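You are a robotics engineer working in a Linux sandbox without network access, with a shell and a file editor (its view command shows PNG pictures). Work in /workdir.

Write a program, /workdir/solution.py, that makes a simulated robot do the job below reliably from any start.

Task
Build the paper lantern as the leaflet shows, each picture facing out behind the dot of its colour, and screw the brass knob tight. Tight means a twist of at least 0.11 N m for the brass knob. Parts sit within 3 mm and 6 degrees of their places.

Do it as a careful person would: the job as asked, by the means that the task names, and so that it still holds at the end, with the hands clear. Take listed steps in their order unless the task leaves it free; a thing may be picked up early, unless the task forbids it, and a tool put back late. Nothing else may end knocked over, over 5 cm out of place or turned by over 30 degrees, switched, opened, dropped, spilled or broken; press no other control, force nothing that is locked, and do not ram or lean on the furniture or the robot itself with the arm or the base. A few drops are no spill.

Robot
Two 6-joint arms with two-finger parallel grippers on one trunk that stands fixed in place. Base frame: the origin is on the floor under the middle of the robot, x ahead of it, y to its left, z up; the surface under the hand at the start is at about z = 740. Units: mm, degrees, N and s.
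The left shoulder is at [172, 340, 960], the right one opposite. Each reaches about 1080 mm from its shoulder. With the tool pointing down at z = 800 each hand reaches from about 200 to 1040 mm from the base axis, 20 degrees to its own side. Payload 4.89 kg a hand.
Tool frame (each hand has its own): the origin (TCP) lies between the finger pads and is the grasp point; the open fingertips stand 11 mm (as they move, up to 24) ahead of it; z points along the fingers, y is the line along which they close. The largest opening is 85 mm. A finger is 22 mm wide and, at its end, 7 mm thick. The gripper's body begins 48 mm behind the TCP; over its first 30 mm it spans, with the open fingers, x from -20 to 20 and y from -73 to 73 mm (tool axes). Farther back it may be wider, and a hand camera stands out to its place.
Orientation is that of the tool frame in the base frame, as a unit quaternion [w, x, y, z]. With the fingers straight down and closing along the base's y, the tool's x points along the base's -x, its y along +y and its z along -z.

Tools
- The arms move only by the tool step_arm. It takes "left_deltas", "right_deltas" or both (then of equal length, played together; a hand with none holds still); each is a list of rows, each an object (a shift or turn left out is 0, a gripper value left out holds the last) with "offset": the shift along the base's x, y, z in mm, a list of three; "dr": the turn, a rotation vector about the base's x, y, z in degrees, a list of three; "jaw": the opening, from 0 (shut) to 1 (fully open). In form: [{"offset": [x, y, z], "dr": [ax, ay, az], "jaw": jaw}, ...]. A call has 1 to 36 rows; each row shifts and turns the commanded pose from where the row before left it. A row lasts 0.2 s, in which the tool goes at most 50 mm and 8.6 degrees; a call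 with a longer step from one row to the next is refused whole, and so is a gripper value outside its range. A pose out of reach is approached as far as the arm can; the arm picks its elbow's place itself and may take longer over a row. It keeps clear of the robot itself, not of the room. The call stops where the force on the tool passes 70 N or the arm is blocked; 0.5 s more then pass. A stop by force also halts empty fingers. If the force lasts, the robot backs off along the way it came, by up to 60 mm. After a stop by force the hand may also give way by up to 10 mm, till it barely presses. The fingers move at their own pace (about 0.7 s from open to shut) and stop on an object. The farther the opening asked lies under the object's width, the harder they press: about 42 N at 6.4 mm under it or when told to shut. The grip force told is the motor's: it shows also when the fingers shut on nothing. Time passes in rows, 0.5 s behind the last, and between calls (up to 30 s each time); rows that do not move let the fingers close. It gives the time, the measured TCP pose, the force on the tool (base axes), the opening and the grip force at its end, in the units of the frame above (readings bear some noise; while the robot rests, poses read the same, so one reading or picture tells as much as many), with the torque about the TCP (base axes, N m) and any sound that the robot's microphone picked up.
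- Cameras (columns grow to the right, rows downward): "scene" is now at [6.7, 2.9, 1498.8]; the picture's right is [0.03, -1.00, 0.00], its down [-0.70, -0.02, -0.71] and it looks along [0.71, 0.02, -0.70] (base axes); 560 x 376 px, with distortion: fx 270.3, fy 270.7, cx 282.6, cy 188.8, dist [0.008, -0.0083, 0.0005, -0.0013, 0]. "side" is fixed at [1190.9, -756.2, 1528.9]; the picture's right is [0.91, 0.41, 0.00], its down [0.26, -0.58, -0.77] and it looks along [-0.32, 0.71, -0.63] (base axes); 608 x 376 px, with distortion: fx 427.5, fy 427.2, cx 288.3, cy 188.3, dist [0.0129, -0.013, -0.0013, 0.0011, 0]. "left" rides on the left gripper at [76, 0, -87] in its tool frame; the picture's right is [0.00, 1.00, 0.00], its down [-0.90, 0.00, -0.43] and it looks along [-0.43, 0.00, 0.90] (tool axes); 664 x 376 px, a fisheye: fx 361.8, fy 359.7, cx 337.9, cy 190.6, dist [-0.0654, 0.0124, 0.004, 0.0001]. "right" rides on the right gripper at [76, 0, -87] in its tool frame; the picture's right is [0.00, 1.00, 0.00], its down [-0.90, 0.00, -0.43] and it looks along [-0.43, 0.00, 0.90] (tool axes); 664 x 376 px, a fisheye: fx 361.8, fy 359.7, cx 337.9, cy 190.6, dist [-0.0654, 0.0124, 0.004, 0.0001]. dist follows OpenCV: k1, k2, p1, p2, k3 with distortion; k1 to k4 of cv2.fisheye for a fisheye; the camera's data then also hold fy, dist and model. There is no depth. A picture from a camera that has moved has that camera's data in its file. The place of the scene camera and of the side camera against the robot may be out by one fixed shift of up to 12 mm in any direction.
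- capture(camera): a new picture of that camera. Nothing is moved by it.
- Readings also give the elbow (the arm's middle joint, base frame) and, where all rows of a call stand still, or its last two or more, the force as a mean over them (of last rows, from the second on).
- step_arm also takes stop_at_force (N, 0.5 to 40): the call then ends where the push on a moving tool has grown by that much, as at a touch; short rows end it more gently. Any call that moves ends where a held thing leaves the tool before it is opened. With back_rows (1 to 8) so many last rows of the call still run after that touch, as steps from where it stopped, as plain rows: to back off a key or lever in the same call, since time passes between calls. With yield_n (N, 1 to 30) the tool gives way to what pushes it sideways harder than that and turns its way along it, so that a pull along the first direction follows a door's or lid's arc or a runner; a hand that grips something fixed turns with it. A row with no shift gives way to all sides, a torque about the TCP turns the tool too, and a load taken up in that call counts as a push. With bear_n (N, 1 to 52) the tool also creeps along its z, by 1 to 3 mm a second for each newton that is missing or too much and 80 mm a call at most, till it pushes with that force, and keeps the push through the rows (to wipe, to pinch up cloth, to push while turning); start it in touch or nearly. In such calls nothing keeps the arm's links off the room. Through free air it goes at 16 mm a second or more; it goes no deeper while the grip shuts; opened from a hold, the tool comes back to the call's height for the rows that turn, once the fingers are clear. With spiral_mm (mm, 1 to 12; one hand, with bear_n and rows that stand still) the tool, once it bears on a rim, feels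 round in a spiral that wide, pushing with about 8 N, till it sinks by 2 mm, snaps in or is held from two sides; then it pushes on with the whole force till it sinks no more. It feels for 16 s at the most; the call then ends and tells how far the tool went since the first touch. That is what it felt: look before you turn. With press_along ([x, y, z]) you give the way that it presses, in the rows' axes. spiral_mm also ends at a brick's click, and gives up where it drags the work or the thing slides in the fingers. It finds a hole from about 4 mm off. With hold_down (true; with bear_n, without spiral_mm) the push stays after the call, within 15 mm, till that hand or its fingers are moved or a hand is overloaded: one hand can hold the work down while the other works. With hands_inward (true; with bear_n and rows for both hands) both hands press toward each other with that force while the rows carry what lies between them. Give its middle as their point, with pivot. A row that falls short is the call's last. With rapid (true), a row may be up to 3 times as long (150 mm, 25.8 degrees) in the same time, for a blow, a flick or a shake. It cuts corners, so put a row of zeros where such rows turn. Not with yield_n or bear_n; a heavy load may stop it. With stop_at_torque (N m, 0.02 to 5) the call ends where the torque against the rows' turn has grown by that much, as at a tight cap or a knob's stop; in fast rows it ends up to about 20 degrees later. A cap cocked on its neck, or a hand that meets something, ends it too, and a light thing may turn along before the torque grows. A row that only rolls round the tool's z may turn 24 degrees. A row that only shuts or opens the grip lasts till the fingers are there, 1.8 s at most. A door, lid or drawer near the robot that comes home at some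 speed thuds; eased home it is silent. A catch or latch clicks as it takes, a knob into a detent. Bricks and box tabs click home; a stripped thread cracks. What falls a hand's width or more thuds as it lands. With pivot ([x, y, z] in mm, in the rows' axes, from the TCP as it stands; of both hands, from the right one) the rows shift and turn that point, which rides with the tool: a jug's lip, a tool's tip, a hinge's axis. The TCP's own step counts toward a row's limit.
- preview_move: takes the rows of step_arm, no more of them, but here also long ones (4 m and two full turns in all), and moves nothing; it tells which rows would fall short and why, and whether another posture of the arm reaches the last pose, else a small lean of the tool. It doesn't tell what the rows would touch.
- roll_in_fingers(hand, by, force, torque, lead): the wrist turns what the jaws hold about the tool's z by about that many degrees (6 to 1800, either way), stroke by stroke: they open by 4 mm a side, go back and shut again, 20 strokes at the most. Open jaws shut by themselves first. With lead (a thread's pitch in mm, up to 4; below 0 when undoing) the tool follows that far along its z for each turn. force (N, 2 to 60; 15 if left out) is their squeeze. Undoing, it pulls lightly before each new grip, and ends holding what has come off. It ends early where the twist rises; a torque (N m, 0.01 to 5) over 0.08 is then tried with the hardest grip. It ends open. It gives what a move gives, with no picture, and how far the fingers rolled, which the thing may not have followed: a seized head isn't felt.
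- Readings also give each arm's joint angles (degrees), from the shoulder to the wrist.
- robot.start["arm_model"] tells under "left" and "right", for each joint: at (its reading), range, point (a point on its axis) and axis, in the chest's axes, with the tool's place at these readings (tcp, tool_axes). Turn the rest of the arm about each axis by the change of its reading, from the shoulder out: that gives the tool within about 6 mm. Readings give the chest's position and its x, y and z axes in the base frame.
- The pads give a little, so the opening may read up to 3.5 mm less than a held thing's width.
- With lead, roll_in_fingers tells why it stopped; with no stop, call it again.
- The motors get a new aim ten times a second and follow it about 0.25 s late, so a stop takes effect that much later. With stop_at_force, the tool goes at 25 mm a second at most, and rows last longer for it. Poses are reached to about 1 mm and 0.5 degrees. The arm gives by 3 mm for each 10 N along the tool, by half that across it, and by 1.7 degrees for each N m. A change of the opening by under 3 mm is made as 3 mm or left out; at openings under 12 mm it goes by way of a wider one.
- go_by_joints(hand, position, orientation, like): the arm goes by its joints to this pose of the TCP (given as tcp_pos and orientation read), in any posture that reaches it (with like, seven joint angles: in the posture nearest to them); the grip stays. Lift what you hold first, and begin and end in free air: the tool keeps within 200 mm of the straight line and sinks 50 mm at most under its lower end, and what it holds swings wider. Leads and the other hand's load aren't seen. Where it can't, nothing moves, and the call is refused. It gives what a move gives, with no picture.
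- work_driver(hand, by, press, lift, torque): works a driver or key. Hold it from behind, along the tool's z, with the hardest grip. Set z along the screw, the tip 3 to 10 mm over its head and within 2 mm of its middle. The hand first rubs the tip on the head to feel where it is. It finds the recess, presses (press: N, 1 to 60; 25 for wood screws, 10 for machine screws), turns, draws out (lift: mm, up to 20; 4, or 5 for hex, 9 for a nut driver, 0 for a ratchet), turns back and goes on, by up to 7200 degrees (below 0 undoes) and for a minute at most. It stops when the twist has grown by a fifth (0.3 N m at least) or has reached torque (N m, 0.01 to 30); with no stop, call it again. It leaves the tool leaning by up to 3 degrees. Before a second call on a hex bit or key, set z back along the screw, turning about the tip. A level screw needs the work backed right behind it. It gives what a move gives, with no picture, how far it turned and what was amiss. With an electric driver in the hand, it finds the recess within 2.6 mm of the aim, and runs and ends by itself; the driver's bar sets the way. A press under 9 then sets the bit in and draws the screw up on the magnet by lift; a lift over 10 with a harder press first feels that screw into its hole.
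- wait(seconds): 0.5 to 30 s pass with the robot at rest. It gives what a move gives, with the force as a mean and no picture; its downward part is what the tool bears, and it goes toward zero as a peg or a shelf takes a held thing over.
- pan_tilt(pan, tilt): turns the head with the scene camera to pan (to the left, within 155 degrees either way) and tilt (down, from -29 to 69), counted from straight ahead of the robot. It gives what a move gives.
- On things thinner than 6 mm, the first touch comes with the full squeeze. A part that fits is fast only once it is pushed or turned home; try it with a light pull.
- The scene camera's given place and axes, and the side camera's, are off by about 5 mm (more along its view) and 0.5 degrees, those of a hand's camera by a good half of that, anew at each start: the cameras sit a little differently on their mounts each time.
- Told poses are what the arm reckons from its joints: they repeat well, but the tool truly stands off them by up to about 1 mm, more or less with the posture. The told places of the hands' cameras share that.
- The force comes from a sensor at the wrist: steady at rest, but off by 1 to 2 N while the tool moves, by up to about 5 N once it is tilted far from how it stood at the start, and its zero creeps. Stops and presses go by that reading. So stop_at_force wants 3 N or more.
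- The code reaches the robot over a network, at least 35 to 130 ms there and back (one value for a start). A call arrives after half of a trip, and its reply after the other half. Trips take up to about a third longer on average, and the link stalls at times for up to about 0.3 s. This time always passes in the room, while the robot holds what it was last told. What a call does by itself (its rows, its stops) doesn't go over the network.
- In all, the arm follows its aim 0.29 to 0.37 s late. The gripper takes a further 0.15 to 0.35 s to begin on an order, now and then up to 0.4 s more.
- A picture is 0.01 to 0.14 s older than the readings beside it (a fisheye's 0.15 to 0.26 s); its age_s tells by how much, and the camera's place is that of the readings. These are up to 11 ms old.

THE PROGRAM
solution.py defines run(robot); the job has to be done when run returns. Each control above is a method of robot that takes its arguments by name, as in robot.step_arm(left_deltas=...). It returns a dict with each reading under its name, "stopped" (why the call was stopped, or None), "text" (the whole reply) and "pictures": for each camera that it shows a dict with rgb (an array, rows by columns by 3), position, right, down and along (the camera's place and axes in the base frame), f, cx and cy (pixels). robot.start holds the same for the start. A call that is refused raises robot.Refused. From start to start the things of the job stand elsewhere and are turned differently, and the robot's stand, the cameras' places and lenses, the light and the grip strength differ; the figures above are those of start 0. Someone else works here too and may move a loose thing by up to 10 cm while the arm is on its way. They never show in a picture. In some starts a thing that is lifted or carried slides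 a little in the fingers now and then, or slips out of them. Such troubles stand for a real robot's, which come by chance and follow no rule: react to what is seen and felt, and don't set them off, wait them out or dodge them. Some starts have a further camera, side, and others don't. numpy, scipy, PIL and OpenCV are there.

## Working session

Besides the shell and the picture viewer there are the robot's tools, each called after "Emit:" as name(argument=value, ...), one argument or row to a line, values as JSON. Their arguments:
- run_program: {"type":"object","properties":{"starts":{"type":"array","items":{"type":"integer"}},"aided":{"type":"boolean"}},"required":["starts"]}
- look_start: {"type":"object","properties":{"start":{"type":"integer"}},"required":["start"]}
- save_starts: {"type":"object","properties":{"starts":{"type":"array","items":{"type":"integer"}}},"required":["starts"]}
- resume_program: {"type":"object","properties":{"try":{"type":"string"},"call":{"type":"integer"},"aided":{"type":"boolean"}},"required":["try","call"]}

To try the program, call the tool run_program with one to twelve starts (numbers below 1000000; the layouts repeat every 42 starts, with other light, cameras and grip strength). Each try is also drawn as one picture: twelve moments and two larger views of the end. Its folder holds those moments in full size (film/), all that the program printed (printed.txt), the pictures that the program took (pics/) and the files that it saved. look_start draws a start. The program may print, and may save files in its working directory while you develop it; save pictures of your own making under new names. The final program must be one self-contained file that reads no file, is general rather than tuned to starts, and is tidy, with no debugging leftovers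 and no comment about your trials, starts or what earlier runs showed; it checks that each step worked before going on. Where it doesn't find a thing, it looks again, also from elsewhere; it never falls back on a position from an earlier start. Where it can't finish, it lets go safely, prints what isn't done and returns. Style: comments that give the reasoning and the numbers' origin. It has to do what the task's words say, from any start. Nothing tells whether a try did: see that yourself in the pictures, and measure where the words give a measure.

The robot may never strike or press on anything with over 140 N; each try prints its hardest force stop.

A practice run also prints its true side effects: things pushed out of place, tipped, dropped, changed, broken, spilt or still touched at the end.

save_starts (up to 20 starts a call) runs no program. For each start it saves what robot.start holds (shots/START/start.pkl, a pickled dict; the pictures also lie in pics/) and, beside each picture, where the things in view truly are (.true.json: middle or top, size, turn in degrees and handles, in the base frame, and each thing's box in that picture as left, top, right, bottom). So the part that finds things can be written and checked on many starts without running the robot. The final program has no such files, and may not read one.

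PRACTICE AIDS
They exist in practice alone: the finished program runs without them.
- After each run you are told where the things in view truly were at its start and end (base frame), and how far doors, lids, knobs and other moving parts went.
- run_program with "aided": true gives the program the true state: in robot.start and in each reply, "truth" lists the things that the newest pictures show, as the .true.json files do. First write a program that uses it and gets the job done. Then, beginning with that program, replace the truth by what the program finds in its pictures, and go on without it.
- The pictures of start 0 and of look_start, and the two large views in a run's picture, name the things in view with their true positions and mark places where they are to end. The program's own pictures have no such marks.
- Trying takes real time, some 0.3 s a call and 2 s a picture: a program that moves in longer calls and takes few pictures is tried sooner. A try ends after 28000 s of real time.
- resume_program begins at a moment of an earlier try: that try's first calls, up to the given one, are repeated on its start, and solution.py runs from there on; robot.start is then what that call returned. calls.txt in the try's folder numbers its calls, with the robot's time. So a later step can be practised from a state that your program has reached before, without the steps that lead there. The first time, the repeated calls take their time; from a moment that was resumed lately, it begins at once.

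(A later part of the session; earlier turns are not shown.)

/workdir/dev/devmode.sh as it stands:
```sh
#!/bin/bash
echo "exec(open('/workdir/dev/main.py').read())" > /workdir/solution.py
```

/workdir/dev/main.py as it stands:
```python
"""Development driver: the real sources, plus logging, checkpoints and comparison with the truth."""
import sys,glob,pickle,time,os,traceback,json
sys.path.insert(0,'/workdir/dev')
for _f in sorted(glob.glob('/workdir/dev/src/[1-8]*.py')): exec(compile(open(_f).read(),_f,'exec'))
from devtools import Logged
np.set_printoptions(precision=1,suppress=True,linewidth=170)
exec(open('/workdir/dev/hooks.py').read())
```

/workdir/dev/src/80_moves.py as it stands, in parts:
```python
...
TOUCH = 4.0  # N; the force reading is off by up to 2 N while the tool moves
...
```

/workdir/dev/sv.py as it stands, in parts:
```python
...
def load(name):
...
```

```bash
cd /workdir/runs; for d in 024_start254 026_start1045 028_start1068 030_start1124 030_start1127; do echo "=== $d"; grep -v 'tip err' $d/log.txt | grep -a -B2 -A1 -i -E "left the|leaves|no longer" | cut -c1-300; done | head -70
```

```text
=== 024_start254
#266 t=566  right_deltas=1 rows -> [383.6, 336.6, 779.0] F[0.0, 0.0, 0.5] T[-0.02, 0.0, 0.01] gap 26.0/40.2  
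#267 t=570  right_deltas=14 rows stop_at_force=20 -> [383.5, 338.0, 840.8] F[0.0, 0.4, -0.1] T[-0.06, 0.0, 0.0] gap 26.0/40.0  
#268 t=572  right_deltas=18 rows -> [633.1, 131.0, 951.7] F[-0.1, -0.1, -0.5] T[0.0, -0.02, 0.01] gap 16.4/0.0 stopped in row 12 (right hand): the held thing left the tool heard:thud
#269 t=574  right_deltas=6 rows -> [632.9, 131.2, 998.3] F[-0.2, -0.5, 0.1] T[0.06, -0.02, -0.01] gap 18.5/0.0  
=== 026_start1045
#214 t=450  left_deltas=1 rows -> [852.5, 515.7, 862.3] F[0.8, 0.5, 0.2] T[-0.05, 0.12, -0.01] gap 17.9/27.5  
#215 t=453  left_deltas=13 rows stop_at_force=20 -> [853.1, 515.4, 918.8] F[1.2, 0.1, 0.0] T[0.01, 0.18, -0.02] gap 17.9/27.5  
#216 t=456  left_deltas=26 rows -> [820.0, 441.2, 1038.2] F[0.4, 0.0, -0.1] T[0.0, 0.06, -0.01] gap 9.9/0.0 stopped in row 7 (left hand): the held thing left the tool heard:thud
#217 t=457  left_deltas=1 rows -> [820.0, 441.2, 1038.1] F[0.4, 0.2, 0.4] T[-0.01, 0.08, -0.01] gap 31.2/0.1  
=== 028_start1068
#178 t=365  left_deltas=1 rows -> [807.1, 408.3, 863.0] F[-0.1, 0.3, 0.3] T[-0.07, -0.11, -0.01] gap 18.0/24.8  
#179 t=369  left_deltas=13 rows stop_at_force=20 -> [807.1, 408.2, 919.0] F[-0.6, 0.4, -1.6] T[-0.07, -0.1, -0.03] gap 18.0/25.2  
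#180 t=372  left_deltas=25 rows -> [785.9, 44.2, 1049.4] F[0.0, 1.6, -1.1] T[-0.23, -0.03, -0.05] gap 10.4/0.0 stopped in row 16 (left hand): the held thing left the tool heard:thud
#181 t=374  left_deltas=1 rows -> [785.8, 43.7, 1049.3] F[-0.5, 1.2, -1.0] T[-0.16, -0.09, -0.02] gap 31.3/0.2  
=== 030_start1124
#104 t=225  left_deltas=3 rows -> [680.1, 235.4, 799.9] F[0.3, 0.0, 0.7] T[0.0, 0.07, 0.0] gap 79.2/0.1  
#105 t=226  left_deltas=1 rows -> [680.1, 235.4, 799.9] F[0.5, 0.4, 0.7] T[-0.02, 0.1, -0.01] gap 54.9/21.5  
#106 t=229  left_deltas=14 rows stop_at_force=20 -> [679.7, 235.6, 839.8] F[0.2, -0.2, 0.0] T[0.03, 0.05, -0.01] gap 50.1/0.0 stopped in row 9 (left hand): the held thing left the tool 
#107 t=230  left_deltas=1 rows -> [679.7, 235.6, 839.9] F[0.3, -0.3, -0.1] T[0.03, 0.06, 0.0] gap 79.2/0.1  
--
#118 t=248  left_deltas=3 rows -> [682.8, 231.8, 799.0] F[0.2, 0.1, 0.7] T[0.0, 0.04, 0.01] gap 79.2/0.1  
#119 t=250  left_deltas=1 rows -> [683.0, 231.9, 800.1] F[0.5, 0.6, 3.0] T[-0.04, 0.13, 0.0] gap 54.9/21.2  
#120 t=252  left_deltas=14 rows stop_at_force=20 -> [682.3, 231.8, 835.3] F[0.4, -0.2, -0.2] T[0.03, 0.07, 0.0] gap 46.0/0.1 stopped in row 8 (left hand): the held thing left the tool 
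#121 t=253  left_deltas=1 rows -> [682.4, 231.9, 835.2] F[0.3, 0.0, 0.0] T[0.0, 0.05, -0.01] gap 78.8/0.1  
=== 030_start1127
#350 t=782  left_deltas=3 rows -> [838.7, 99.2, 767.1] F[1.9, -0.4, -0.5] T[0.1, 0.23, 0.19] gap 42.9/0.0  
#351 t=783  left_deltas=1 rows -> [838.7, 99.2, 767.2] F[2.0, -0.1, -0.3] T[0.06, 0.25, 0.19] gap 24.3/37.9  
#352 t=787  left_deltas=15 rows stop_at_force=20 -> [838.9, 99.4, 832.7] F[1.7, -0.2, -0.8] T[0.11, 0.18, 0.15] gap 16.7/0.2 stopped in row 15 (left hand): the held thing left the tool 
#353 t=788  left_deltas=1 rows -> [838.9, 99.4, 832.6] F[1.9, 0.3, -1.0] T[0.06, 0.2, 0.12] gap 42.6/0.1  
```

```bash
cd /workdir; wc solution.py; cp solution.py dev/solution_031.py; cat dev/cfg.json; grep -a -h -E "^#(38[0-9]|39[0-9]|40[0-9]) " runs/030_start1127/log.txt | cut -c1-200 | head -30; grep -a -n CHECKPOINT runs/030_start1127/log.txt | tail -2
```

```text
  2045  13481 102975 solution.py
{"checkpoints":true}
#380 t=836  left_deltas=7 rows -> [891.7, -36.1, 969.9] F[2.2, -0.8, -0.5] T[-0.01, 0.12, -0.21] gap 42.9/0.0  
#381 capture left
#382 t=838  left_deltas=1 rows -> [891.7, -36.1, 969.8] F[2.2, -0.8, -0.1] T[0.04, 0.14, -0.19] gap 42.9/0.1  
#383 t=846  left_deltas=30 rows -> [329.9, 429.3, 1130.0] F[0.9, 0.0, -0.6] T[0.01, 0.14, 0.01] gap 42.9/0.1  
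#384 t=852  right_deltas=30 rows -> [899.2, -53.7, 974.5] F[0.1, 0.2, -1.5] T[0.03, 0.0, 0.02] gap 42.2/0.0  
#385 capture right
#386 t=855  right_deltas=11 rows stop_at_force=4.0 -> [899.3, -54.9, 927.0] F[0.0, -0.5, -0.9] T[0.09, 0.0, 0.01] gap 42.2/0.0  
#387 t=857  right_deltas=1 rows -> [899.1, -54.8, 927.3] F[-0.2, -0.2, -0.9] T[0.06, 0.01, 0.02] gap 24.7/38.3  
#388 t=862  right_deltas=12 rows stop_at_torque=0.08 -> [896.5, -49.1, 926.7] F[-1.9, 0.2, 4.5] T[-0.01, -0.08, 0.04] gap 24.7/38.6  
#389 t=864  right_deltas=1 rows -> [896.8, -48.9, 924.5] F[-0.9, -0.3, 0.8] T[0.04, -0.11, 0.02] gap 43.3/0.0  
#390 t=867  right_deltas=15 rows -> [899.9, -53.7, 926.8] F[0.4, 0.4, -1.3] T[-0.01, 0.05, 0.01] gap 43.3/0.1  
#391 t=870  right_deltas=1 rows -> [899.6, -53.7, 926.8] F[0.6, 0.5, -1.6] T[-0.01, 0.1, 0.03] gap 24.7/38.2  
#392 t=874  right_deltas=12 rows stop_at_torque=0.08 -> [896.1, -48.4, 926.1] F[0.0, -0.8, 3.4] T[0.07, -0.08, 0.06] gap 24.7/37.6  
#393 t=875  right_deltas=1 rows -> [895.9, -48.5, 925.0] F[-0.9, -0.3, 0.7] T[0.05, -0.11, 0.04] gap 43.3/0.0  
#394 t=879  right_deltas=15 rows -> [899.2, -53.9, 926.6] F[-0.1, 0.0, -1.4] T[0.06, -0.03, 0.0] gap 43.3/0.0  
#395 t=881  right_deltas=1 rows -> [899.2, -53.9, 926.7] F[-0.2, -0.1, -1.5] T[0.07, -0.04, -0.01] gap 24.7/38.1  
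#396 t=886  right_deltas=12 rows stop_at_torque=0.08 -> [896.3, -48.4, 926.5] F[-0.5, -0.7, 3.4] T[0.08, -0.04, 0.04] gap 24.7/38.1  
#397 t=887  right_deltas=1 rows -> [897.1, -48.5, 925.3] F[-0.6, 0.0, 0.3] T[0.0, -0.08, 0.02] gap 43.3/0.0  
#398 t=891  right_deltas=15 rows -> [898.7, -52.8, 926.8] F[0.1, 0.1, -1.2] T[0.03, 0.0, 0.01] gap 43.3/0.0  
#399 t=893  right_deltas=1 rows -> [898.8, -53.0, 927.0] F[0.4, 0.0, -1.4] T[0.02, -0.01, 0.01] gap 24.7/38.1  
#400 t=898  right_deltas=12 rows stop_at_torque=0.08 -> [896.2, -48.7, 926.5] F[-0.1, -1.2, 5.1] T[0.15, -0.05, 0.06] gap 24.7/38.1  
#401 t=900  right_deltas=1 rows -> [896.1, -48.9, 926.5] F[-0.6, -0.8, 0.7] T[0.12, -0.07, 0.04] gap 43.3/0.0  
#402 t=904  right_deltas=15 rows -> [899.6, -53.3, 924.7] F[-0.2, 0.0, -1.6] T[0.05, -0.04, -0.01] gap 43.3/0.0  
#403 t=905  right_deltas=3 rows -> [899.5, -53.3, 926.8] F[-0.4, 0.1, -1.6] T[0.05, -0.06, -0.01] gap 43.3/0.1  
#404 t=908  right_deltas=1 rows -> [899.5, -53.3, 926.8] F[-0.3, 0.0, -1.4] T[0.05, -0.02, 0.01] gap 24.7/38.1  
#405 t=913  right_deltas=12 rows stop_at_torque=0.08 -> [896.4, -49.0, 926.3] F[-0.6, -0.5, 2.9] T[0.12, -0.13, 0.06] gap 24.7/38.9  
#406 t=914  right_deltas=1 rows -> [896.3, -49.1, 925.3] F[-0.8, -0.6, 0.8] T[0.1, -0.1, 0.04] gap 43.3/0.1  
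#407 t=918  right_deltas=15 rows -> [899.3, -52.7, 926.2] F[-0.1, 0.0, -1.3] T[0.03, -0.02, 0.0] gap 43.3/0.0  
#408 t=920  right_deltas=1 rows -> [899.2, -52.7, 926.3] F[-0.4, 0.3, -1.5] T[0.01, -0.05, -0.01] gap 24.7/37.8  
#409 t=924  right_deltas=12 rows stop_at_torque=0.08 -> [896.9, -49.1, 926.1] F[-0.2, -1.0, 2.8] T[0.01, -0.09, 0.05] gap 24.7/37.9  
617:CHECKPOINT 344
680:CHECKPOINT 382
```

```bash
cd /workdir/dev; ls solution_031.py; ./devmode.sh; cat ../solution.py; python -c "
import json; b=json.load(open('bases.json')); print({k:v for k,v in b.items() if v[0]>=880})"
```

```text
solution_031.py
exec(open('/workdir/dev/main.py').read())
{'35': [900, -50], '40': [900, -100]}
```

Emit:
run_program(
  starts=[1161,1162,1170,1172,1175,1169,1174,1134],
  aided=true,
)

```text
start 1161: the program ran to its end; ended at 880 s after 420 calls; force stops 0; side effects: none; picture: runs/032_start1161/film.png
truly, at the start (base frame, mm): battery candle middle [532.0, 282.0, 765.0], turned -157.0 degrees; frosted glass chimney middle [988.0, 208.0, 773.0], turned -36.0 degrees; grooved post middle [968.0, 509.0, 812.0], turned 83.0 degrees; grooved post middle [919.0, 515.0, 812.0], turned -7.0 degrees; grooved post middle [869.0, 521.0, 812.0], turned -97.0 degrees; grooved post middle [819.0, 527.0, 812.0], turned -7.0 degrees; yellow ginkgo panel middle [792.0, -281.0, 800.0], turned 94.0 degrees; red maple panel middle [720.0, -222.0, 800.0], turned 94.0 degrees; green bamboo panel middle [800.0, -389.0, 800.0], turned 94.0 degrees; purple violet panel middle [712.0, -115.0, 800.0], turned 94.0 degrees; top frame middle [960.0, -182.0, 745.0], turned 136.0 degrees; lantern lid middle [707.0, 259.0, 757.0], turned 48.0 degrees; brass knob middle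 [695.0, 54.0, 751.0], turned -76.0 degrees; leaflet middle [522.0, 5.0, 873.0], turned 94.0 degrees; panel holder middle [716.0, -168.0, 754.0], turned 94.0 degrees; panel holder middle [796.0, -335.0, 754.0], turned 94.0 degrees
truly, at the end (base frame, mm): battery candle middle [849.0, 50.0, 784.0], turned -117.0 degrees; frosted glass chimney middle [851.0, 49.0, 791.0], turned -56.0 degrees; grooved post middle [898.0, 2.0, 812.0], turned 90.0 degrees; grooved post middle [802.0, 2.0, 812.0], turned 0.0 degrees; grooved post middle [898.0, 98.0, 812.0], turned 180.0 degrees; grooved post middle [802.0, 98.0, 812.0], turned -90.0 degrees; yellow ginkgo panel middle [898.0, 49.0, 812.0], turned 89.0 degrees; red maple panel middle [850.0, 98.0, 812.0], turned 180.0 degrees; green bamboo panel middle [802.0, 50.0, 812.0], turned -91.0 degrees; purple violet panel middle [849.0, 2.0, 812.0], turned 0.0 degrees; top frame middle [850.0, 50.0, 874.0], turned 179.0 degrees; lantern lid middle [850.0, 50.0, 889.0], turned 88.0 degrees; brass knob middle [850.0, 50.0, 914.0], turned 136.0 degrees
Trying again: the chimney is not where it was.
The lantern is built and its knob is tight.
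calls 420 clock 880 real 1183 cpu 42

start 1162: the program ran to its end; ended at 817 s after 381 calls; force stops 0; side effects: none; picture: runs/032_start1162/film.png
truly, at the start (base frame, mm): battery candle middle [597.0, 345.0, 765.0], turned 133.0 degrees; frosted glass chimney middle [636.0, 28.0, 773.0], turned -99.0 degrees; grooved post middle [831.0, 292.0, 812.0], turned 63.0 degrees; grooved post middle [786.0, 315.0, 812.0], turned -27.0 degrees; grooved post middle [742.0, 338.0, 812.0], turned -117.0 degrees; grooved post middle [697.0, 360.0, 812.0], turned -27.0 degrees; yellow ginkgo panel middle [733.0, -317.0, 800.0], turned 93.0 degrees; red maple panel middle [641.0, -363.0, 800.0], turned 81.0 degrees; green bamboo panel middle [738.0, -424.0, 800.0], turned 93.0 degrees; purple violet panel middle [659.0, -256.0, 800.0], turned 81.0 degrees; top frame middle [907.0, -203.0, 745.0], turned -132.0 degrees; lantern lid middle [959.0, 117.0, 757.0], turned 147.0 degrees; brass knob middle [775.0, 218.0, 751.0], turned 120.0 degrees; panel holder middle [650.0, -310.0, 754.0], turned 81.0 degrees; panel holder middle [736.0, -370.0, 754.0], turned 93.0 degrees; post holder middle [764.0, 326.0, 749.0], turned 63.0 degrees
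truly, at the end (base frame, mm): battery candle middle [799.0, 0.0, 784.0], turned 113.0 degrees; frosted glass chimney middle [801.0, 0.0, 791.0], turned -99.0 degrees; grooved post middle [848.0, -48.0, 812.0], turned 90.0 degrees; grooved post middle [752.0, 48.0, 812.0], turned -90.0 degrees; grooved post middle [848.0, 48.0, 812.0], turned 179.0 degrees; grooved post middle [752.0, -48.0, 812.0], turned 0.0 degrees; yellow ginkgo panel middle [848.0, -1.0, 812.0], turned 90.0 degrees; red maple panel middle [800.0, 48.0, 812.0], turned 180.0 degrees; green bamboo panel middle [752.0, 0.0, 812.0], turned -91.0 degrees; purple violet panel middle [799.0, -48.0, 812.0], turned -1.0 degrees; top frame middle [800.0, 0.0, 874.0], turned 179.0 degrees; lantern lid middle [800.0, 0.0, 890.0], turned 178.0 degrees; brass knob middle [800.0, 0.0, 914.0], turned 128.0 degrees
The lantern is built and its knob is tight.
calls 381 clock 817 real 1159 cpu 37

start 1170: the program ran to its end; ended at 614 s after 298 calls; force stops 0; side effects: none; picture: runs/032_start1170/film.png
truly, at the start (base frame, mm): battery candle middle [661.0, -143.0, 765.0], turned 54.0 degrees; frosted glass chimney middle [535.0, 15.0, 773.0], turned 50.0 degrees; grooved post middle [820.0, 479.0, 812.0], turned 88.0 degrees; grooved post middle [770.0, 481.0, 812.0], turned -2.0 degrees; grooved post middle [720.0, 484.0, 812.0], turned -92.0 degrees; grooved post middle [670.0, 486.0, 812.0], turned -2.0 degrees; yellow ginkgo panel middle [672.0, -290.0, 800.0], turned 125.0 degrees; red maple panel middle [561.0, -254.0, 800.0], turned 94.0 degrees; green bamboo panel middle [735.0, -378.0, 800.0], turned 125.0 degrees; purple violet panel middle [553.0, -146.0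, 800.0], turned 94.0 degrees; top frame middle [792.0, -135.0, 745.0], turned 1.0 degrees; lantern lid middle [492.0, 365.0, 757.0], turned -83.0 degrees; brass knob middle [510.0, 122.0, 751.0], turned -42.0 degrees; panel holder middle [704.0, -334.0, 754.0], turned 125.0 degrees; panel holder middle [557.0, -200.0, 754.0], turned 94.0 degrees; leaflet middle [355.0, 67.0, 873.0], turned 96.0 degrees
truly, at the end (base frame, mm): battery candle middle [700.0, 50.0, 783.0], turned 95.0 degrees; frosted glass chimney middle [700.0, 49.0, 791.0], turned 69.0 degrees; grooved post middle [748.0, 2.0, 812.0], turned 89.0 degrees; grooved post middle [652.0, 98.0, 812.0], turned -90.0 degrees; grooved post middle [748.0, 98.0, 812.0], turned 180.0 degrees; grooved post middle [652.0, 2.0, 812.0], turned 0.0 degrees; yellow ginkgo panel middle [672.0, -290.0, 800.0], turned 125.0 degrees; red maple panel middle [504.0, 49.0, 742.0], turned 12.0 degrees; green bamboo panel middle [652.0, 50.0, 812.0], turned -91.0 degrees; purple violet panel middle [699.0, 2.0, 812.0], turned 0.0 degrees; top frame middle [792.0, -135.0, 745.0], turned 1.0 degrees; lantern lid middle [492.0, 365.0, 757.0], turned -83.0 degrees; brass knob middle [650.0, 250.0, 751.0], turned 55.0 degrees
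Trying again: the red panel has left the fingers.
Stopped: the red panel is nowhere to be seen. Not done: red panel, yellow panel, frame, lid, knob, tightening the knob, the last check.
calls 298 clock 614 real 618 cpu 36

start 1172: the program ran to its end; ended at 878 s after 398 calls; force stops 0; side effects: none; picture: runs/032_start1172/film.png
truly, at the start (base frame, mm): battery candle middle [793.0, 207.0, 765.0], turned 180.0 degrees; frosted glass chimney middle [587.0, 328.0, 773.0], turned -169.0 degrees; grooved post middle [823.0, 412.0, 812.0], turned 91.0 degrees; grooved post middle [773.0, 411.0, 812.0], turned 1.0 degrees; grooved post middle [723.0, 411.0, 812.0], turned -89.0 degrees; grooved post middle [673.0, 410.0, 812.0], turned 1.0 degrees; yellow ginkgo panel middle [690.0, -223.0, 800.0], turned 99.0 degrees; red maple panel middle [579.0, -293.0, 800.0], turned 105.0 degrees; green bamboo panel middle [706.0, -330.0, 800.0], turned 99.0 degrees; purple violet panel middle [551.0, -189.0, 800.0], turned 105.0 degrees; top frame middle [851.0, -239.0, 745.0], turned 172.0 degrees; lantern lid middle [597.0, 100.0, 757.0], turned -95.0 degrees; brass knob middle [850.0, 137.0, 751.0], turned -21.0 degrees; panel holder middle [565.0, -241.0, 754.0], turned 105.0 degrees; panel holder middle [698.0, -277.0, 754.0], turned 99.0 degrees; leaflet middle [400.0, -74.0, 873.0], turned 95.0 degrees
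truly, at the end (base frame, mm): battery candle middle [749.0, 0.0, 784.0], turned 160.0 degrees; frosted glass chimney middle [750.0, -1.0, 791.0], turned 171.0 degrees; grooved post middle [798.0, -48.0, 812.0], turned 90.0 degrees; grooved post middle [702.0, 48.0, 812.0], turned -90.0 degrees; grooved post middle [798.0, 48.0, 812.0], turned 180.0 degrees; grooved post middle [702.0, -48.0, 812.0], turned 0.0 degrees; yellow ginkgo panel middle [798.0, -1.0, 812.0], turned 89.0 degrees; red maple panel middle [751.0, 48.0, 812.0], turned 179.0 degrees; green bamboo panel middle [702.0, 1.0, 812.0], turned -90.0 degrees; purple violet panel middle [750.0, -48.0, 812.0], turned -1.0 degrees; top frame middle [750.0, 0.0, 874.0], turned 179.0 degrees; lantern lid middle [750.0, 0.0, 890.0], turned -92.0 degrees; brass knob middle [750.0, 0.0, 914.0], turned 127.0 degrees
The lantern is built and its knob is tight.
calls 398 clock 878 real 1198 cpu 41

start 1175: the program ran to its end; ended at 1072 s after 515 calls; force stops 0; side effects: none; picture: runs/032_start1175/film.png
truly, at the start (base frame, mm): battery candle middle [831.0, 15.0, 765.0], turned -121.0 degrees; frosted glass chimney middle [551.0, 107.0, 773.0], turned 126.0 degrees; grooved post middle [733.0, 425.0, 812.0], turned 94.0 degrees; grooved post middle [683.0, 421.0, 812.0], turned 4.0 degrees; grooved post middle [633.0, 418.0, 812.0], turned -86.0 degrees; grooved post middle [583.0, 415.0, 812.0], turned 4.0 degrees; yellow ginkgo panel middle [645.0, -366.0, 800.0], turned 90.0 degrees; red maple panel middle [573.0, -305.0, 800.0], turned 89.0 degrees; green bamboo panel middle [645.0, -474.0, 800.0], turned 90.0 degrees; purple violet panel middle [574.0, -197.0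, 800.0], turned 89.0 degrees; top frame middle [840.0, -323.0, 745.0], turned 18.0 degrees; lantern lid middle [735.0, 284.0, 757.0], turned 143.0 degrees; brass knob middle [724.0, 72.0, 751.0], turned 24.0 degrees; panel holder middle [574.0, -251.0, 754.0], turned 89.0 degrees; panel holder middle [645.0, -420.0, 754.0], turned 90.0 degrees; iron lantern base middle [700.0, -50.0, 753.0], turned 90.0 degrees
truly, at the end (base frame, mm): battery candle middle [699.0, -50.0, 784.0], turned -119.0 degrees; frosted glass chimney middle [700.0, -50.0, 791.0], turned 123.0 degrees; grooved post middle [748.0, -98.0, 812.0], turned 89.0 degrees; grooved post middle [652.0, -2.0, 812.0], turned -90.0 degrees; grooved post middle [748.0, -2.0, 812.0], turned 179.0 degrees; grooved post middle [652.0, -98.0, 812.0], turned -1.0 degrees; yellow ginkgo panel middle [748.0, -51.0, 812.0], turned 89.0 degrees; red maple panel middle [701.0, -2.0, 812.0], turned 179.0 degrees; green bamboo panel middle [652.0, -49.0, 812.0], turned -91.0 degrees; purple violet panel middle [700.0, -98.0, 812.0], turned -1.0 degrees; top frame middle [700.0, -50.0, 874.0], turned -1.0 degrees; lantern lid middle [700.0, -50.0, 890.0], turned 178.0 degrees; brass knob middle [700.0, -50.0, 914.0], turned 129.0 degrees
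Trying again: the candle does not go in.
Trying again: the chimney is not where it was.
Trying again: the lid has left the fingers.
The lantern is built and its knob is tight.
calls 515 clock 1072 real 1345 cpu 45

start 1169: the program ran to its end; ended at 1227 s after 543 calls; force stops 0; side effects: none; picture: runs/032_start1169/film.png
truly, at the start (base frame, mm): battery candle middle [1044.0, -96.0, 765.0], turned -14.0 degrees; frosted glass chimney middle [650.0, 390.0, 773.0], turned -78.0 degrees; grooved post middle [1010.0, 431.0, 812.0], turned 102.0 degrees; grooved post middle [961.0, 421.0, 812.0], turned 12.0 degrees; grooved post middle [912.0, 410.0, 812.0], turned -78.0 degrees; grooved post middle [863.0, 400.0, 812.0], turned 12.0 degrees; yellow ginkgo panel middle [851.0, -415.0, 800.0], turned 114.0 degrees; red maple panel middle [719.0, -437.0, 800.0], turned 95.0 degrees; green bamboo panel middle [896.0, -514.0, 800.0], turned 114.0 degrees; purple violet panel middle [710.0, -329.0, 800.0], turned 95.0 degrees; top frame middle [946.0, -257.0, 745.0], turned 91.0 degrees; lantern lid middle [815.0, 221.0, 757.0], turned -100.0 degrees; brass knob middle [842.0, 102.0, 751.0], turned -164.0 degrees; leaflet middle [559.0, -102.0, 873.0], turned 93.0 degrees; panel holder middle [715.0, -383.0, 754.0], turned 95.0 degrees; post holder middle [936.0, 416.0, 749.0], turned 102.0 degrees
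truly, at the end (base frame, mm): battery candle middle [900.0, -50.0, 783.0], turned 19.0 degrees; frosted glass chimney middle [900.0, -50.0, 791.0], turned -118.0 degrees; grooved post middle [948.0, -98.0, 812.0], turned 89.0 degrees; grooved post middle [852.0, -2.0, 812.0], turned -91.0 degrees; grooved post middle [948.0, -2.0, 812.0], turned 179.0 degrees; grooved post middle [852.0, -98.0, 812.0], turned 0.0 degrees; yellow ginkgo panel middle [948.0, -51.0, 812.0], turned 89.0 degrees; red maple panel middle [900.0, -2.0, 812.0], turned 179.0 degrees; green bamboo panel middle [852.0, -50.0, 812.0], turned -91.0 degrees; purple violet panel middle [900.0, -98.0, 812.0], turned -1.0 degrees; top frame middle [900.0, -50.0, 873.0], turned 89.0 degrees; lantern lid middle [900.0, -50.0, 889.0], turned -92.0 degrees; brass knob middle [900.0, -50.0, 914.0], turned 130.0 degrees
Trying again: the post is not where it was.
Trying again: the yellow panel is not where it was.
Trying again: the yellow panel is not where it was.
The lantern is built and its knob is tight.
calls 543 clock 1226 real 1558 cpu 57

start 1174: the program ran to its end; ended at 1462 s after 744 calls; force stops 0; side effects: none; picture: runs/032_start1174/film.png
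truly, at the start (base frame, mm): battery candle middle [740.0, 109.0, 765.0], turned -44.0 degrees; frosted glass chimney middle [840.0, 123.0, 773.0], turned 56.0 degrees; grooved post middle [985.0, 320.0, 812.0], turned 84.0 degrees; grooved post middle [936.0, 325.0, 812.0], turned -6.0 degrees; grooved post middle [886.0, 330.0, 812.0], turned -96.0 degrees; grooved post middle [836.0, 335.0, 812.0], turned -6.0 degrees; yellow ginkgo panel middle [844.0, -467.0, 800.0], turned 109.0 degrees; red maple panel middle [711.0, -436.0, 800.0], turned 79.0 degrees; green bamboo panel middle [879.0, -569.0, 800.0], turned 109.0 degrees; purple violet panel middle [732.0, -330.0, 800.0], turned 79.0 degrees; top frame middle [1065.0, -238.0, 745.0], turned 4.0 degrees; lantern lid middle [649.0, 219.0, 757.0], turned -94.0 degrees; brass knob middle [758.0, -93.0, 751.0], turned -39.0 degrees; panel holder middle [721.0, -383.0, 754.0], turned 79.0 degrees; leaflet middle [531.0, -86.0, 873.0], turned 91.0 degrees; post holder middle [911.0, 328.0, 749.0], turned 84.0 degrees
truly, at the end (base frame, mm): battery candle middle [900.0, -100.0, 783.0], turned -46.0 degrees; frosted glass chimney middle [901.0, -100.0, 791.0], turned 35.0 degrees; grooved post middle [948.0, -148.0, 812.0], turned 89.0 degrees; grooved post middle [852.0, -52.0, 812.0], turned -91.0 degrees; grooved post middle [948.0, -52.0, 812.0], turned 180.0 degrees; grooved post middle [852.0, -148.0, 812.0], turned 0.0 degrees; yellow ginkgo panel middle [948.0, -101.0, 812.0], turned 89.0 degrees; red maple panel middle [901.0, -53.0, 812.0], turned 179.0 degrees; green bamboo panel middle [852.0, -100.0, 812.0], turned -91.0 degrees; purple violet panel middle [900.0, -148.0, 812.0], turned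 -1.0 degrees; top frame middle [900.0, -100.0, 873.0], turned -1.0 degrees; lantern lid middle [900.0, -100.0, 889.0], turned 178.0 degrees; brass knob middle [900.0, -100.0, 914.0], turned 125.0 degrees
Trying again: the candle is not where it was.
Trying again: the knob does not go in.
The lantern is built and its knob is tight.
calls 744 clock 1462 real 2052 cpu 66

start 1134: the program ran to its end; ended at 1298 s after 603 calls; force stops 0; side effects: none; picture: runs/032_start1134/film.png
truly, at the start (base frame, mm): battery candle middle [693.0, 188.0, 765.0], turned -18.0 degrees; frosted glass chimney middle [765.0, 368.0, 773.0], turned -50.0 degrees; grooved post middle [923.0, 459.0, 812.0], turned 81.0 degrees; grooved post middle [874.0, 467.0, 812.0], turned -9.0 degrees; grooved post middle [825.0, 475.0, 812.0], turned -99.0 degrees; grooved post middle [775.0, 483.0, 812.0], turned -9.0 degrees; yellow ginkgo panel middle [799.0, -343.0, 800.0], turned 89.0 degrees; red maple panel middle [711.0, -398.0, 800.0], turned 99.0 degrees; green bamboo panel middle [797.0, -451.0, 800.0], turned 89.0 degrees; purple violet panel middle [694.0, -291.0, 800.0], turned 99.0 degrees; top frame middle [1047.0, -208.0, 745.0], turned -6.0 degrees; lantern lid middle [650.0, 454.0, 757.0], turned -12.0 degrees; brass knob middle [773.0, 149.0, 751.0], turned 65.0 degrees; leaflet middle [524.0, -43.0, 873.0], turned 87.0 degrees; panel holder middle [702.0, -345.0, 754.0], turned 99.0 degrees; post holder middle [849.0, 471.0, 749.0], turned 81.0 degrees
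truly, at the end (base frame, mm): battery candle middle [849.0, 0.0, 784.0], turned -18.0 degrees; frosted glass chimney middle [850.0, 0.0, 791.0], turned -91.0 degrees; grooved post middle [898.0, -48.0, 812.0], turned 90.0 degrees; grooved post middle [802.0, -48.0, 812.0], turned 0.0 degrees; grooved post middle [802.0, 48.0, 812.0], turned -90.0 degrees; grooved post middle [898.0, 48.0, 812.0], turned 180.0 degrees; yellow ginkgo panel middle [898.0, 0.0, 812.0], turned 89.0 degrees; red maple panel middle [850.0, 48.0, 812.0], turned 179.0 degrees; green bamboo panel middle [802.0, 1.0, 812.0], turned -91.0 degrees; purple violet panel middle [849.0, -48.0, 812.0], turned 0.0 degrees; top frame middle [850.0, 0.0, 874.0], turned -1.0 degrees; lantern lid middle [850.0, 0.0, 890.0], turned -2.0 degrees; brass knob middle [850.0, 0.0, 914.0], turned 128.0 degrees
Trying again: the post has left the fingers.
Trying again: the post has left the fingers.
Trying again: the frame has left the fingers.
The lantern is built and its knob is tight.
calls 603 clock 1298 real 1738 cpu 81
```

```bash
cd /workdir/runs; echo 1170; grep -a -B4 -A3 "held thing left" 032_start1170/log.txt | grep -v 'tip err' | cut -c1-230; echo 1134;  grep -a -h -E "held thing left|found|ends tilt" 032_start1134/log.txt 032_start1175/log.txt| cut -c1-230; echo 1175; grep -a -n -E "== choose|!!" 032_start1175/log.txt | head -12 | cut -c1-200
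```

```text
1170
#249 t=534  left_deltas=3 rows -> [561.3, -251.4, 858.1] F[0.1, -0.8, 1.2] T[0.16, 0.02, 0.0] gap 20.4/0.1  
#250 t=535  left_deltas=1 rows -> [561.2, -251.4, 858.0] F[-0.2, -0.6, 1.3] T[0.15, 0.03, 0.02] gap 4.1/19.8  
#251 t=539  left_deltas=13 rows stop_at_force=20 -> [561.3, -251.2, 916.1] F[0.0, -0.3, 1.2] T[0.11, 0.0, -0.01] gap 4.1/19.7  
#252 t=542  left_deltas=21 rows -> [662.6, -21.5, 1021.7] F[0.7, -0.2, 0.2] T[0.04, 0.11, -0.01] gap 0.0/16.2 stopped in row 12 (left hand): the held thing left the tool 
#253 t=543  left_deltas=1 rows -> [662.6, -21.5, 1021.8] F[0.5, -0.5, 0.2] T[0.09, 0.08, 0.0] gap 20.0/0.1  
#254 t=545  left_deltas=4 rows -> [662.5, -21.5, 1042.0] F[0.4, -0.6, 0.9] T[0.1, 0.08, -0.03] gap 20.0/0.0  
== SEARCH red panel [662.5 -21.5 740. ]
1134
#102 t=221  left_deltas=13 rows stop_at_force=20 -> [917.1, 461.7, 919.4] F[-0.5, 1.2, -0.1] T[-0.17, -0.08, -0.07] gap 9.9/0.1 stopped in row 13 (left hand): the held thing left the tool 
   ends tilt 100 T[grooved d[120.1 -15.7 -53.6] yaw -9.0/174 tilt 0/100.4]
   found FALLEN_POST [930.8 460.4 770.1] T[grooved d[120.1 -15.7 -53.6] yaw -9.0/174 tilt 0/100.4]
#146 t=321  left_deltas=28 rows -> [878.0, 94.7, 989.5] F[-0.1, 0.9, 0.7] T[-0.09, 0.03, -0.13] gap 10.4/0.3 stopped in row 19 (left hand): the held thing left the tool heard:thud
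   ends tilt 90 T[grooved d[ 0.4  1.4 -0.3] yaw 42.0/167 tilt 90/90.4]
   found FALLEN_POST [899.9 145.8 749.2] T[grooved d[ 0.4  1.4 -0.3] yaw 42.0/167 tilt 90/90.4]
#363 t=776  right_deltas=14 rows stop_at_force=20 -> [1011.9, -253.1, 803.3] F[0.2, -0.7, 2.0] T[0.1, 0.18, 0.05] gap 14.4/0.0 stopped in row 8 (right hand): the held thing left the tool 
   found FRAME [1044.8 -206.5  740. ] T[top d[-0.2  1.5  0.2] yaw -7.0/83 tilt 0/0.0]
   found CHIMNEY [644.4  79.9 740. ] T[frosted d[-0.6 -1.1  0. ] yaw 124.0/0 tilt 0/0.0]
#394 t=747  left_deltas=14 rows stop_at_force=20 -> [735.5, 284.3, 819.0] F[0.3, -0.1, -0.6] T[0.03, 0.07, -0.01] gap 16.7/0.1 stopped in row 9 (left hand): the held thing left the tool 
   found LID [736.7 283.9 740. ] T[lantern d[-0.3 -0.1 -0.5] yaw 144.0/54 tilt 0/0.0]
1175
79:== choose frame [ 840.  -323.8  740. ] later right lean 5 cost 1.7 SEAT 0.5s
82:== choose lid [734.8 283.4 740. ] later left lean 0 cost 1.0 SEAT 0.1s
85:== choose knob [715.7  57.4 754.9] later left lean -68 cost 4.5 SEAT 0.2s
88:== choose candle [831.1  14.5 740. ]  right lean 10 cost 1.4 SEAT 1.0s
284:== choose candle [831.1  14.5 740. ]  right lean 10 cost 1.4 SEAT 1.0s
317:== choose chimney [550.7 106.7 740. ]  right lean 0 cost 0.6 SEAT 0.5s
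320:   !! confirm Lost the chimney is not where it was
331:== choose chimney [644.4  79.9 740. ]  left lean 0 cost 0.5 SEAT 0.5s
361:== choose post [733.  424.1 747. ]  left lean 15 cost 1.1 SEAT 0.1s
394:== choose post [633.1 418.9 747. ]  left lean 10 cost 1.1 SEAT 0.1s
427:== choose post [583.3 415.7 747. ]  left lean 10 cost 0.9 SEAT 0.1s
460:== choose post [683.6 421.6 747. ]  left lean 15 cost 1.0 SEAT 0.1s
```

```bash
cd /workdir/runs; awk '/== choose candle/{p=1} /does not go in/{exit} p' 032_start1175/log.txt | cut -c1-200 | head -60
```

```text
== choose candle [831.1  14.5 740. ]  right lean 10 cost 1.4 SEAT 1.0s
#61 t=134  right_deltas=26 rows -> [829.1, 13.9, 841.6] F[-0.4, 0.0, -0.5] T[-0.01, -0.08, 0.01] gap 62.5/0.0  
#62 capture right
   confirm candle (-0.6 0.3 0.0|0.0 0.0 0.0) sup 0.83 T[battery d[-0.5 -0.2  0. ] yaw -121.0/0 tilt 0/0.0]
#63 t=135  right_deltas=3 rows -> [828.3, 14.6, 839.7] F[0.0, 0.0, -0.2] T[-0.02, -0.02, 0.04] gap 62.5/0.1  
#64 t=138  right_deltas=13 rows stop_at_force=6.0 -> [828.3, 14.4, 782.2] F[-0.4, 0.0, 0.4] T[-0.02, -0.03, 0.04] gap 62.5/0.0  
#65 capture right
   confirm candle (0.2 0.0 0.0|0.0 0.0 0.0) sup 0.75 T[battery d[-0.3 -0.2  0. ] yaw -121.0/0 tilt 0/0.0]
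#66 t=140  right_deltas=3 rows -> [828.6, 14.0, 778.5] F[0.0, 0.4, 0.2] T[-0.07, -0.03, 0.04] gap 62.5/0.0  
#67 t=141  right_deltas=1 rows -> [828.6, 14.0, 778.6] F[-0.2, 0.2, 0.3] T[-0.05, -0.03, 0.04] gap 37.6/28.0  
#68 t=145  right_deltas=14 rows stop_at_force=20 -> [828.6, 14.7, 840.5] F[-0.4, 0.4, -0.7] T[-0.05, -0.07, 0.0] gap 37.6/28.5  
      tip err (0.2 0.2 -1.0|-0.2 -0.1 -0.0)
#69 t=148  right_deltas=12 rows -> [697.6, -51.2, 842.5] F[-0.2, 0.8, -0.1] T[-0.11, -0.04, 0.02] gap 37.6/28.5  
#70 capture right
   lantern (-0.3 -0.1 0.8|-0.0 -0.0 -0.1) sup 0.87
   grip candle (-0.0 0.1 0.2|-0.7 1.9 0.0) sup 0.68 0.83 T[battery d[ 0.3 -0.4  0.9] yaw -121.0/-0 tilt 0/2.1]
#71 t=151  right_deltas=9 rows stop_at_force=4.0 -> [695.6, -50.9, 807.2] F[0.0, 0.7, -0.2] T[-0.13, 0.01, 0.01] gap 37.6/28.4  
      tip err (-0.6 0.7 0.2|0.1 -0.1 0.0)
#72 t=152  right_deltas=4 rows stop_at_force=4.0 -> [696.8, -52.0, 805.0] F[-0.2, 0.5, -0.5] T[-0.08, -0.04, 0.03] gap 37.6/28.0  
      tip err (0.6 -0.4 0.0|0.1 -0.1 0.0)
#73 t=154  right_deltas=12 rows stop_at_force=4.0 -> [696.4, -51.6, 800.2] F[-0.4, 0.2, -0.4] T[0.01, -0.1, 0.03] gap 37.6/28.3 stopped in row 9 (right hand): TOUCH 
      tip err (0.2 -0.0 5.2|0.1 -0.1 0.0)
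#74 t=156  right_deltas=3 rows -> [696.4, -51.6, 809.8] F[0.2, 0.2, -0.6] T[-0.03, 0.01, 0.01] gap 37.6/28.4  
#75 capture right
   lantern (-0.2 -0.0 0.6|-0.0 -0.1 -0.1) sup 0.88
   grip candle (0.2 -0.1 -0.1|-0.0 0.3 -0.0) sup 0.86 0.86 T[battery d[-0.1 -0.6  1. ] yaw -121.0/-0 tilt 2/0.1]
#76 t=157  right_deltas=2 rows stop_at_force=4.0 -> [695.5, -51.5, 807.9] F[0.1, 0.6, -0.3] T[-0.09, 0.01, 0.01] gap 37.6/28.1  
      tip err (-0.4 0.1 0.6|0.1 0.1 0.0)
#77 t=159  right_deltas=4 rows stop_at_force=4.0 -> [696.0, -51.3, 804.5] F[0.2, 0.2, -0.8] T[-0.03, 0.0, 0.03] gap 37.6/27.7  
      tip err (0.1 0.3 -0.8|0.1 0.1 0.0)
#78 t=161  right_deltas=11 rows stop_at_force=4.0 -> [695.7, -51.6, 799.4] F[0.1, 0.7, -0.8] T[-0.11, -0.09, 0.01] gap 37.6/28.4 stopped in row 10 (right hand): TOUCH 
      tip err (0.0 -0.1 4.1|0.0 -0.2 -0.3)
#79 t=162  right_deltas=3 rows -> [695.9, -51.6, 810.8] F[-0.6, 0.3, -0.9] T[-0.04, -0.1, 0.01] gap 37.6/27.7  
#80 t=164  right_deltas=2 rows stop_at_force=4.0 -> [695.7, -52.8, 807.6] F[-0.6, 0.4, -0.3] T[-0.07, -0.06, 0.0] gap 37.6/27.7  
      tip err (-0.1 -0.3 0.3|0.1 -0.1 0.1)
#81 t=165  right_deltas=4 rows stop_at_force=4.0 -> [695.8, -51.4, 805.1] F[-0.4, 0.4, 0.1] T[-0.07, -0.06, 0.02] gap 37.6/27.8  
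      tip err (-0.0 0.8 -0.2|-0.4 -0.1 -0.3)
#82 t=167  right_deltas=11 rows stop_at_force=4.0 -> [696.0, -52.1, 799.9] F[0.7, 0.9, -0.4] T[-0.02, -0.01, 0.03] gap 37.6/27.7 stopped in row 8 (right hand): TOUCH 
      tip err (0.2 0.2 4.6|-0.3 -0.0 -0.1)
#83 t=169  right_deltas=3 rows -> [696.1, -52.2, 810.8] F[-0.4, 0.2, -0.5] T[-0.05, -0.07, 0.01] gap 37.6/27.7  
#84 t=170  right_deltas=2 rows stop_at_force=4.0 -> [695.4, -51.0, 807.6] F[-0.1, 0.2, -0.4] T[-0.05, 0.0, 0.02] gap 37.6/28.5  
      tip err (-0.3 -0.2 0.3|0.2 -0.2 -0.2)
#85 t=171  right_deltas=4 rows stop_at_force=4.0 -> [695.8, -51.1, 804.9] F[-0.3, 0.3, 0.0] T[-0.06, -0.03, 0.02] gap 37.6/28.1  
      tip err (0.1 -0.3 -0.4|0.2 -0.2 -0.2)
#86 t=174  right_deltas=11 rows stop_at_force=4.0 -> [696.1, -51.2, 799.3] F[-0.1, 0.1, 0.3] T[-0.12, -0.05, 0.03] gap 37.6/28.4 stopped in row 9 (right hand): TOUCH 
      tip err (0.2 -0.6 4.0|-0.0 0.1 -0.2)
#87 t=175  right_deltas=3 rows -> [695.7, -50.5, 810.7] F[-0.2, 0.6, -0.7] T[-0.09, -0.03, -0.02] gap 37.6/28.3  
#88 t=176  right_deltas=2 rows stop_at_force=4.0 -> [694.9, -51.5, 807.5] F[-0.2, 0.7, -0.5] T[-0.11, -0.02, -0.01] gap 37.6/28.2  
      tip err (-0.2 -0.1 0.2|-0.2 0.2 -0.2)
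#89 t=178  right_deltas=4 rows stop_at_force=4.0 -> [694.8, -51.4, 805.3] F[0.0, 0.3, -0.1] T[-0.05, 0.0, 0.04] gap 37.6/28.0  
      tip err (0.0 0.4 0.0|0.4 -0.3 -0.2)
#90 t=180  right_deltas=12 rows stop_at_force=4.0 -> [695.6, -51.6, 799.4] F[0.5, 0.7, 0.3] T[-0.12, -0.07, 0.04] gap 37.6/28.2 stopped in row 10 (right hand): TOUCH 
      tip err (0.7 -0.1 4.1|-0.0 -0.1 0.1)
#91 t=182  right_deltas=3 rows -> [695.0, -51.6, 810.5] F[-0.5, -0.2, -0.4] T[0.02, -0.08, 0.01] gap 37.6/28.2  
#92 t=183  right_deltas=2 rows stop_at_force=4.0 -> [697.1, -51.9, 807.2] F[-0.6, 0.2, 0.0] T[-0.05, -0.09, 0.02] gap 37.6/28.5  
      tip err (0.4 -0.4 -0.1|-0.1 -0.0 0.1)
#93 t=184  right_deltas=3 rows stop_at_force=4.0 -> [696.4, -50.9, 805.4] F[0.1, 0.4, -0.3] T[-0.07, 0.01, 0.02] gap 37.6/28.5  
      tip err (-0.3 0.6 0.1|-0.1 -0.0 0.1)
#94 t=186  right_deltas=12 rows stop_at_force=4.0 -> [696.1, -51.5, 799.7] F[-0.3, 0.7, 0.2] T[0.0, -0.03, 0.04] gap 37.6/28.0 stopped in row 10 (right hand): TOUCH 
      tip err (-0.6 0.0 4.4|-0.0 -0.1 0.1)
```

```bash
cd /workdir/runs; sed -n 88,316p 032_start1175/log.txt | grep -a -A1 -E "TOUCH" | grep -a "tip err" | awk '{printf "%s ", $3" "$4" "$5}' | sed 's/|[^ ]* */; /g'; echo; sed -n 284,316p 032_start1175/log.txt | cut -c1-190; cat > /workdir/dev/st.sh <<'E'
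#!/bin/bash
# st.sh NAME RUNS... : the touches while a thing is put in
n=$1; shift
for d in "$@"; do echo -n "$(basename $d): "; awk -v n="$n" '/^== choose/{p=($0 ~ "choose " n && $0 !~ /later/)} p&&/   grip /{g=1} p&&g&&/^#.*stop_at_force/{t=($0~/TOUCH/)?"T":"-"} p&&g&&/tip err/{split($5,a,"|"); printf "%s%s ",t,a[1]} /CHECKPOINT/{g=0}' $d/log.txt | cut -c1-150; done
E
chmod +x /workdir/dev/st.sh; /workdir/dev/st.sh candle 032* 030*
```

```text
(0.2 -0.0 5.2; (0.0 -0.1 4.1; (0.2 0.2 4.6; (0.2 -0.6 4.0; (0.7 -0.1 4.1; (-0.6 0.0 4.4; (0.6 0.4 5.4; (-0.6 0.1 5.7; (0.5 0.4 7.9; (-0.6 -0.3 4.9; (0.5 1.1 6.2; (0.4 -1.1 6.5; (-0.7 0.0 9.5; (-0.6 0.3 6.3; (0.8 1.2 6.7; (0.0 0.8 7.6; (0.2 -0.5 7.9; (0.6 0.1 8.6; (0.6 0.6 8.0; (-1.1 0.8 6.7; (-0.5 -0.1 9.6; (-0.7 -0.2 6.9; (0.1 -0.5 3.8; (-0.2 0.3 3.6; (0.0 0.2 4.9; (0.1 0.1 4.9; 
== choose candle [831.1  14.5 740. ]  right lean 10 cost 1.4 SEAT 1.0s
#171 t=301  right_deltas=3 rows -> [828.6, 13.9, 842.4] F[-0.4, 0.0, 0.1] T[-0.02, -0.06, 0.05] gap 61.9/0.0  
#172 capture right
   confirm candle (-1.2 -0.7 0.0|0.0 0.0 0.0) sup 0.85 T[battery d[-0.1 -0.3  0. ] yaw -119.0/0 tilt 0/0.0]
#173 t=303  right_deltas=3 rows -> [828.4, 14.0, 839.0] F[-0.1, -0.1, 0.0] T[0.0, -0.01, 0.04] gap 61.9/0.1  
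#174 t=306  right_deltas=13 rows stop_at_force=6.0 -> [828.7, 12.3, 781.3] F[-0.4, -0.1, 0.0] T[0.01, -0.08, 0.06] gap 61.9/0.0  
#175 capture right
   confirm candle (0.0 0.1 0.0|0.0 0.0 0.0) sup 0.74 T[battery d[-0.1 -0.2  0. ] yaw -119.0/0 tilt 0/0.0]
#176 t=307  right_deltas=3 rows -> [827.7, 14.0, 778.5] F[-0.4, 0.2, 0.1] T[-0.05, -0.07, 0.05] gap 61.9/0.0  
#177 t=310  right_deltas=1 rows -> [827.8, 13.9, 778.7] F[-0.5, 0.1, 0.0] T[-0.03, -0.09, 0.04] gap 37.3/25.9  
#178 t=313  right_deltas=14 rows stop_at_force=20 -> [827.6, 13.5, 841.3] F[-0.2, 0.0, -0.5] T[0.0, -0.02, 0.01] gap 37.3/25.5  
      tip err (-0.3 0.1 -0.2|0.1 0.0 0.0)
#179 t=316  right_deltas=12 rows -> [697.8, -50.7, 841.8] F[-0.7, 0.0, 0.0] T[-0.02, -0.11, 0.04] gap 37.3/25.9  
#180 capture right
   lantern (0.1 -0.1 0.8|-0.0 -0.0 -0.0) sup 0.86
   grip candle (-0.4 0.0 -0.4|-0.7 2.0 0.0) sup 0.70 0.81 T[battery d[ 0.3 -0.1  0.7] yaw -119.0/0 tilt 0/2.3]
#181 t=319  right_deltas=8 rows stop_at_force=4.0 -> [696.2, -51.0, 807.6] F[-0.5, -0.1, -0.1] T[0.0, -0.06, 0.05] gap 37.3/25.8  
      tip err (-0.1 0.3 0.1|-0.1 -0.2 0.0)
#182 t=320  right_deltas=4 rows stop_at_force=4.0 -> [696.1, -52.0, 805.6] F[0.0, 0.0, -0.5] T[0.0, 0.0, 0.06] gap 37.3/26.0  
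      tip err (-0.2 -0.7 0.1|-0.1 -0.2 0.0)
#183 t=323  right_deltas=12 rows stop_at_force=4.0 -> [696.3, -51.1, 799.1] F[-0.1, 0.3, -0.8] T[-0.06, -0.09, 0.03] gap 37.3/25.9 stopped in row 10 (right hand): TOUCH 
      tip err (-0.2 0.3 3.6|0.2 0.2 0.1)
#184 t=325  right_deltas=8 rows stop_at_force=6.0 -> [696.5, -51.3, 797.4] F[-0.5, 0.3, 0.5] T[-0.05, -0.07, 0.05] gap 37.3/25.5 stopped in row 8 (right hand): TOUCH 
      tip err (0.0 0.2 4.9|0.3 0.1 0.1)
#185 t=327  right_deltas=6 rows stop_at_force=6.0 -> [696.6, -51.3, 797.4] F[-0.3, 0.3, 0.6] T[-0.04, -0.07, 0.06] gap 37.3/26.1 stopped in row 5 (right hand): TOUCH 
      tip err (0.1 0.1 4.9|0.2 0.2 0.1)
#186 t=328  right_deltas=1 rows -> [696.5, -51.3, 797.4] F[-0.5, 0.5, 0.4] T[-0.07, -0.06, 0.04] gap 61.9/0.0  
#187 t=330  right_deltas=6 rows -> [696.4, -51.5, 843.0] F[-0.7, 0.3, -0.1] T[-0.07, -0.1, 0.01] gap 61.9/0.0  
#188 capture right
   lantern (-0.2 -0.1 0.5|-0.0 -0.0 -0.1) sup 0.88
   follow candle True moved (0.3 0.1 0.6|0.2 -0.3 0.1) off (0.3 0.1 0.6|0.2 -0.3 0.1) sup 0.78 0.78 T[battery d[-0.4 -0.6 -0.9] yaw -119.0/0 tilt 2/0.4]
#189 t=331  left_deltas=1 rows -> [330.2, 429.2, 1130.6] F[0.2, 0.2, -0.2] T[-0.02, 0.04, 0.01] gap 85.1/0.0  
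CHECKPOINT 189
032_start1134: -0.5 --0.4 -2.1 T3.1 
032_start1161: --0.1 --0.2 T2.0 T4.9 T4.9 
032_start1162: -0.6 --0.7 T2.0 -3.6 
032_start1169: -0.4 --0.8 -0.5 -0.4 T9.3 --0.1 -0.1 --0.7 T4.2 T4.2 --0.9 -0.4 --0.5 -1.8 T4.6 T4.6 
032_start1170: -0.2 -0.1 -0.2 
032_start1172: --0.3 -0.4 T2.6 -3.4 
032_start1174: -0.6 --0.5 T1.8 T4.0 T4.0 
032_start1175: -0.2 -0.0 T5.2 -0.6 --0.8 T4.1 -0.3 --0.2 T4.6 -0.3 --0.4 T4.0 -0.2 -0.0 T4.1 --0.1 -0.1 T4.4 -0.2 -0.3 T5.4 -0.3 --0.9 T5.7 -0.2 -0.2 T7.9 --0.1 -0.1
030_start1104: --0.7 -0.3 T2.8 T3.6 
030_start1122: --0.3 -0.6 T3.0 T3.6 
030_start1124: --0.4 -0.1 T3.2 T4.4 T4.4 
030_start1125: --0.2 --0.1 T1.8 T4.0 T4.0 
030_start1126: --0.4 -0.7 -0.1 
030_start1127: --0.3 --0.9 --0.3 --0.2 --0.7 -3.2 --1.5 -0.2 --0.0 -1.6 T4.2 T4.2 
030_start1129: -0.1 --0.1 T2.0 T3.0 
030_start1132: -0.1 -0.6 T4.0 -0.3 --0.1 T1.8 T4.3 T4.3 
```

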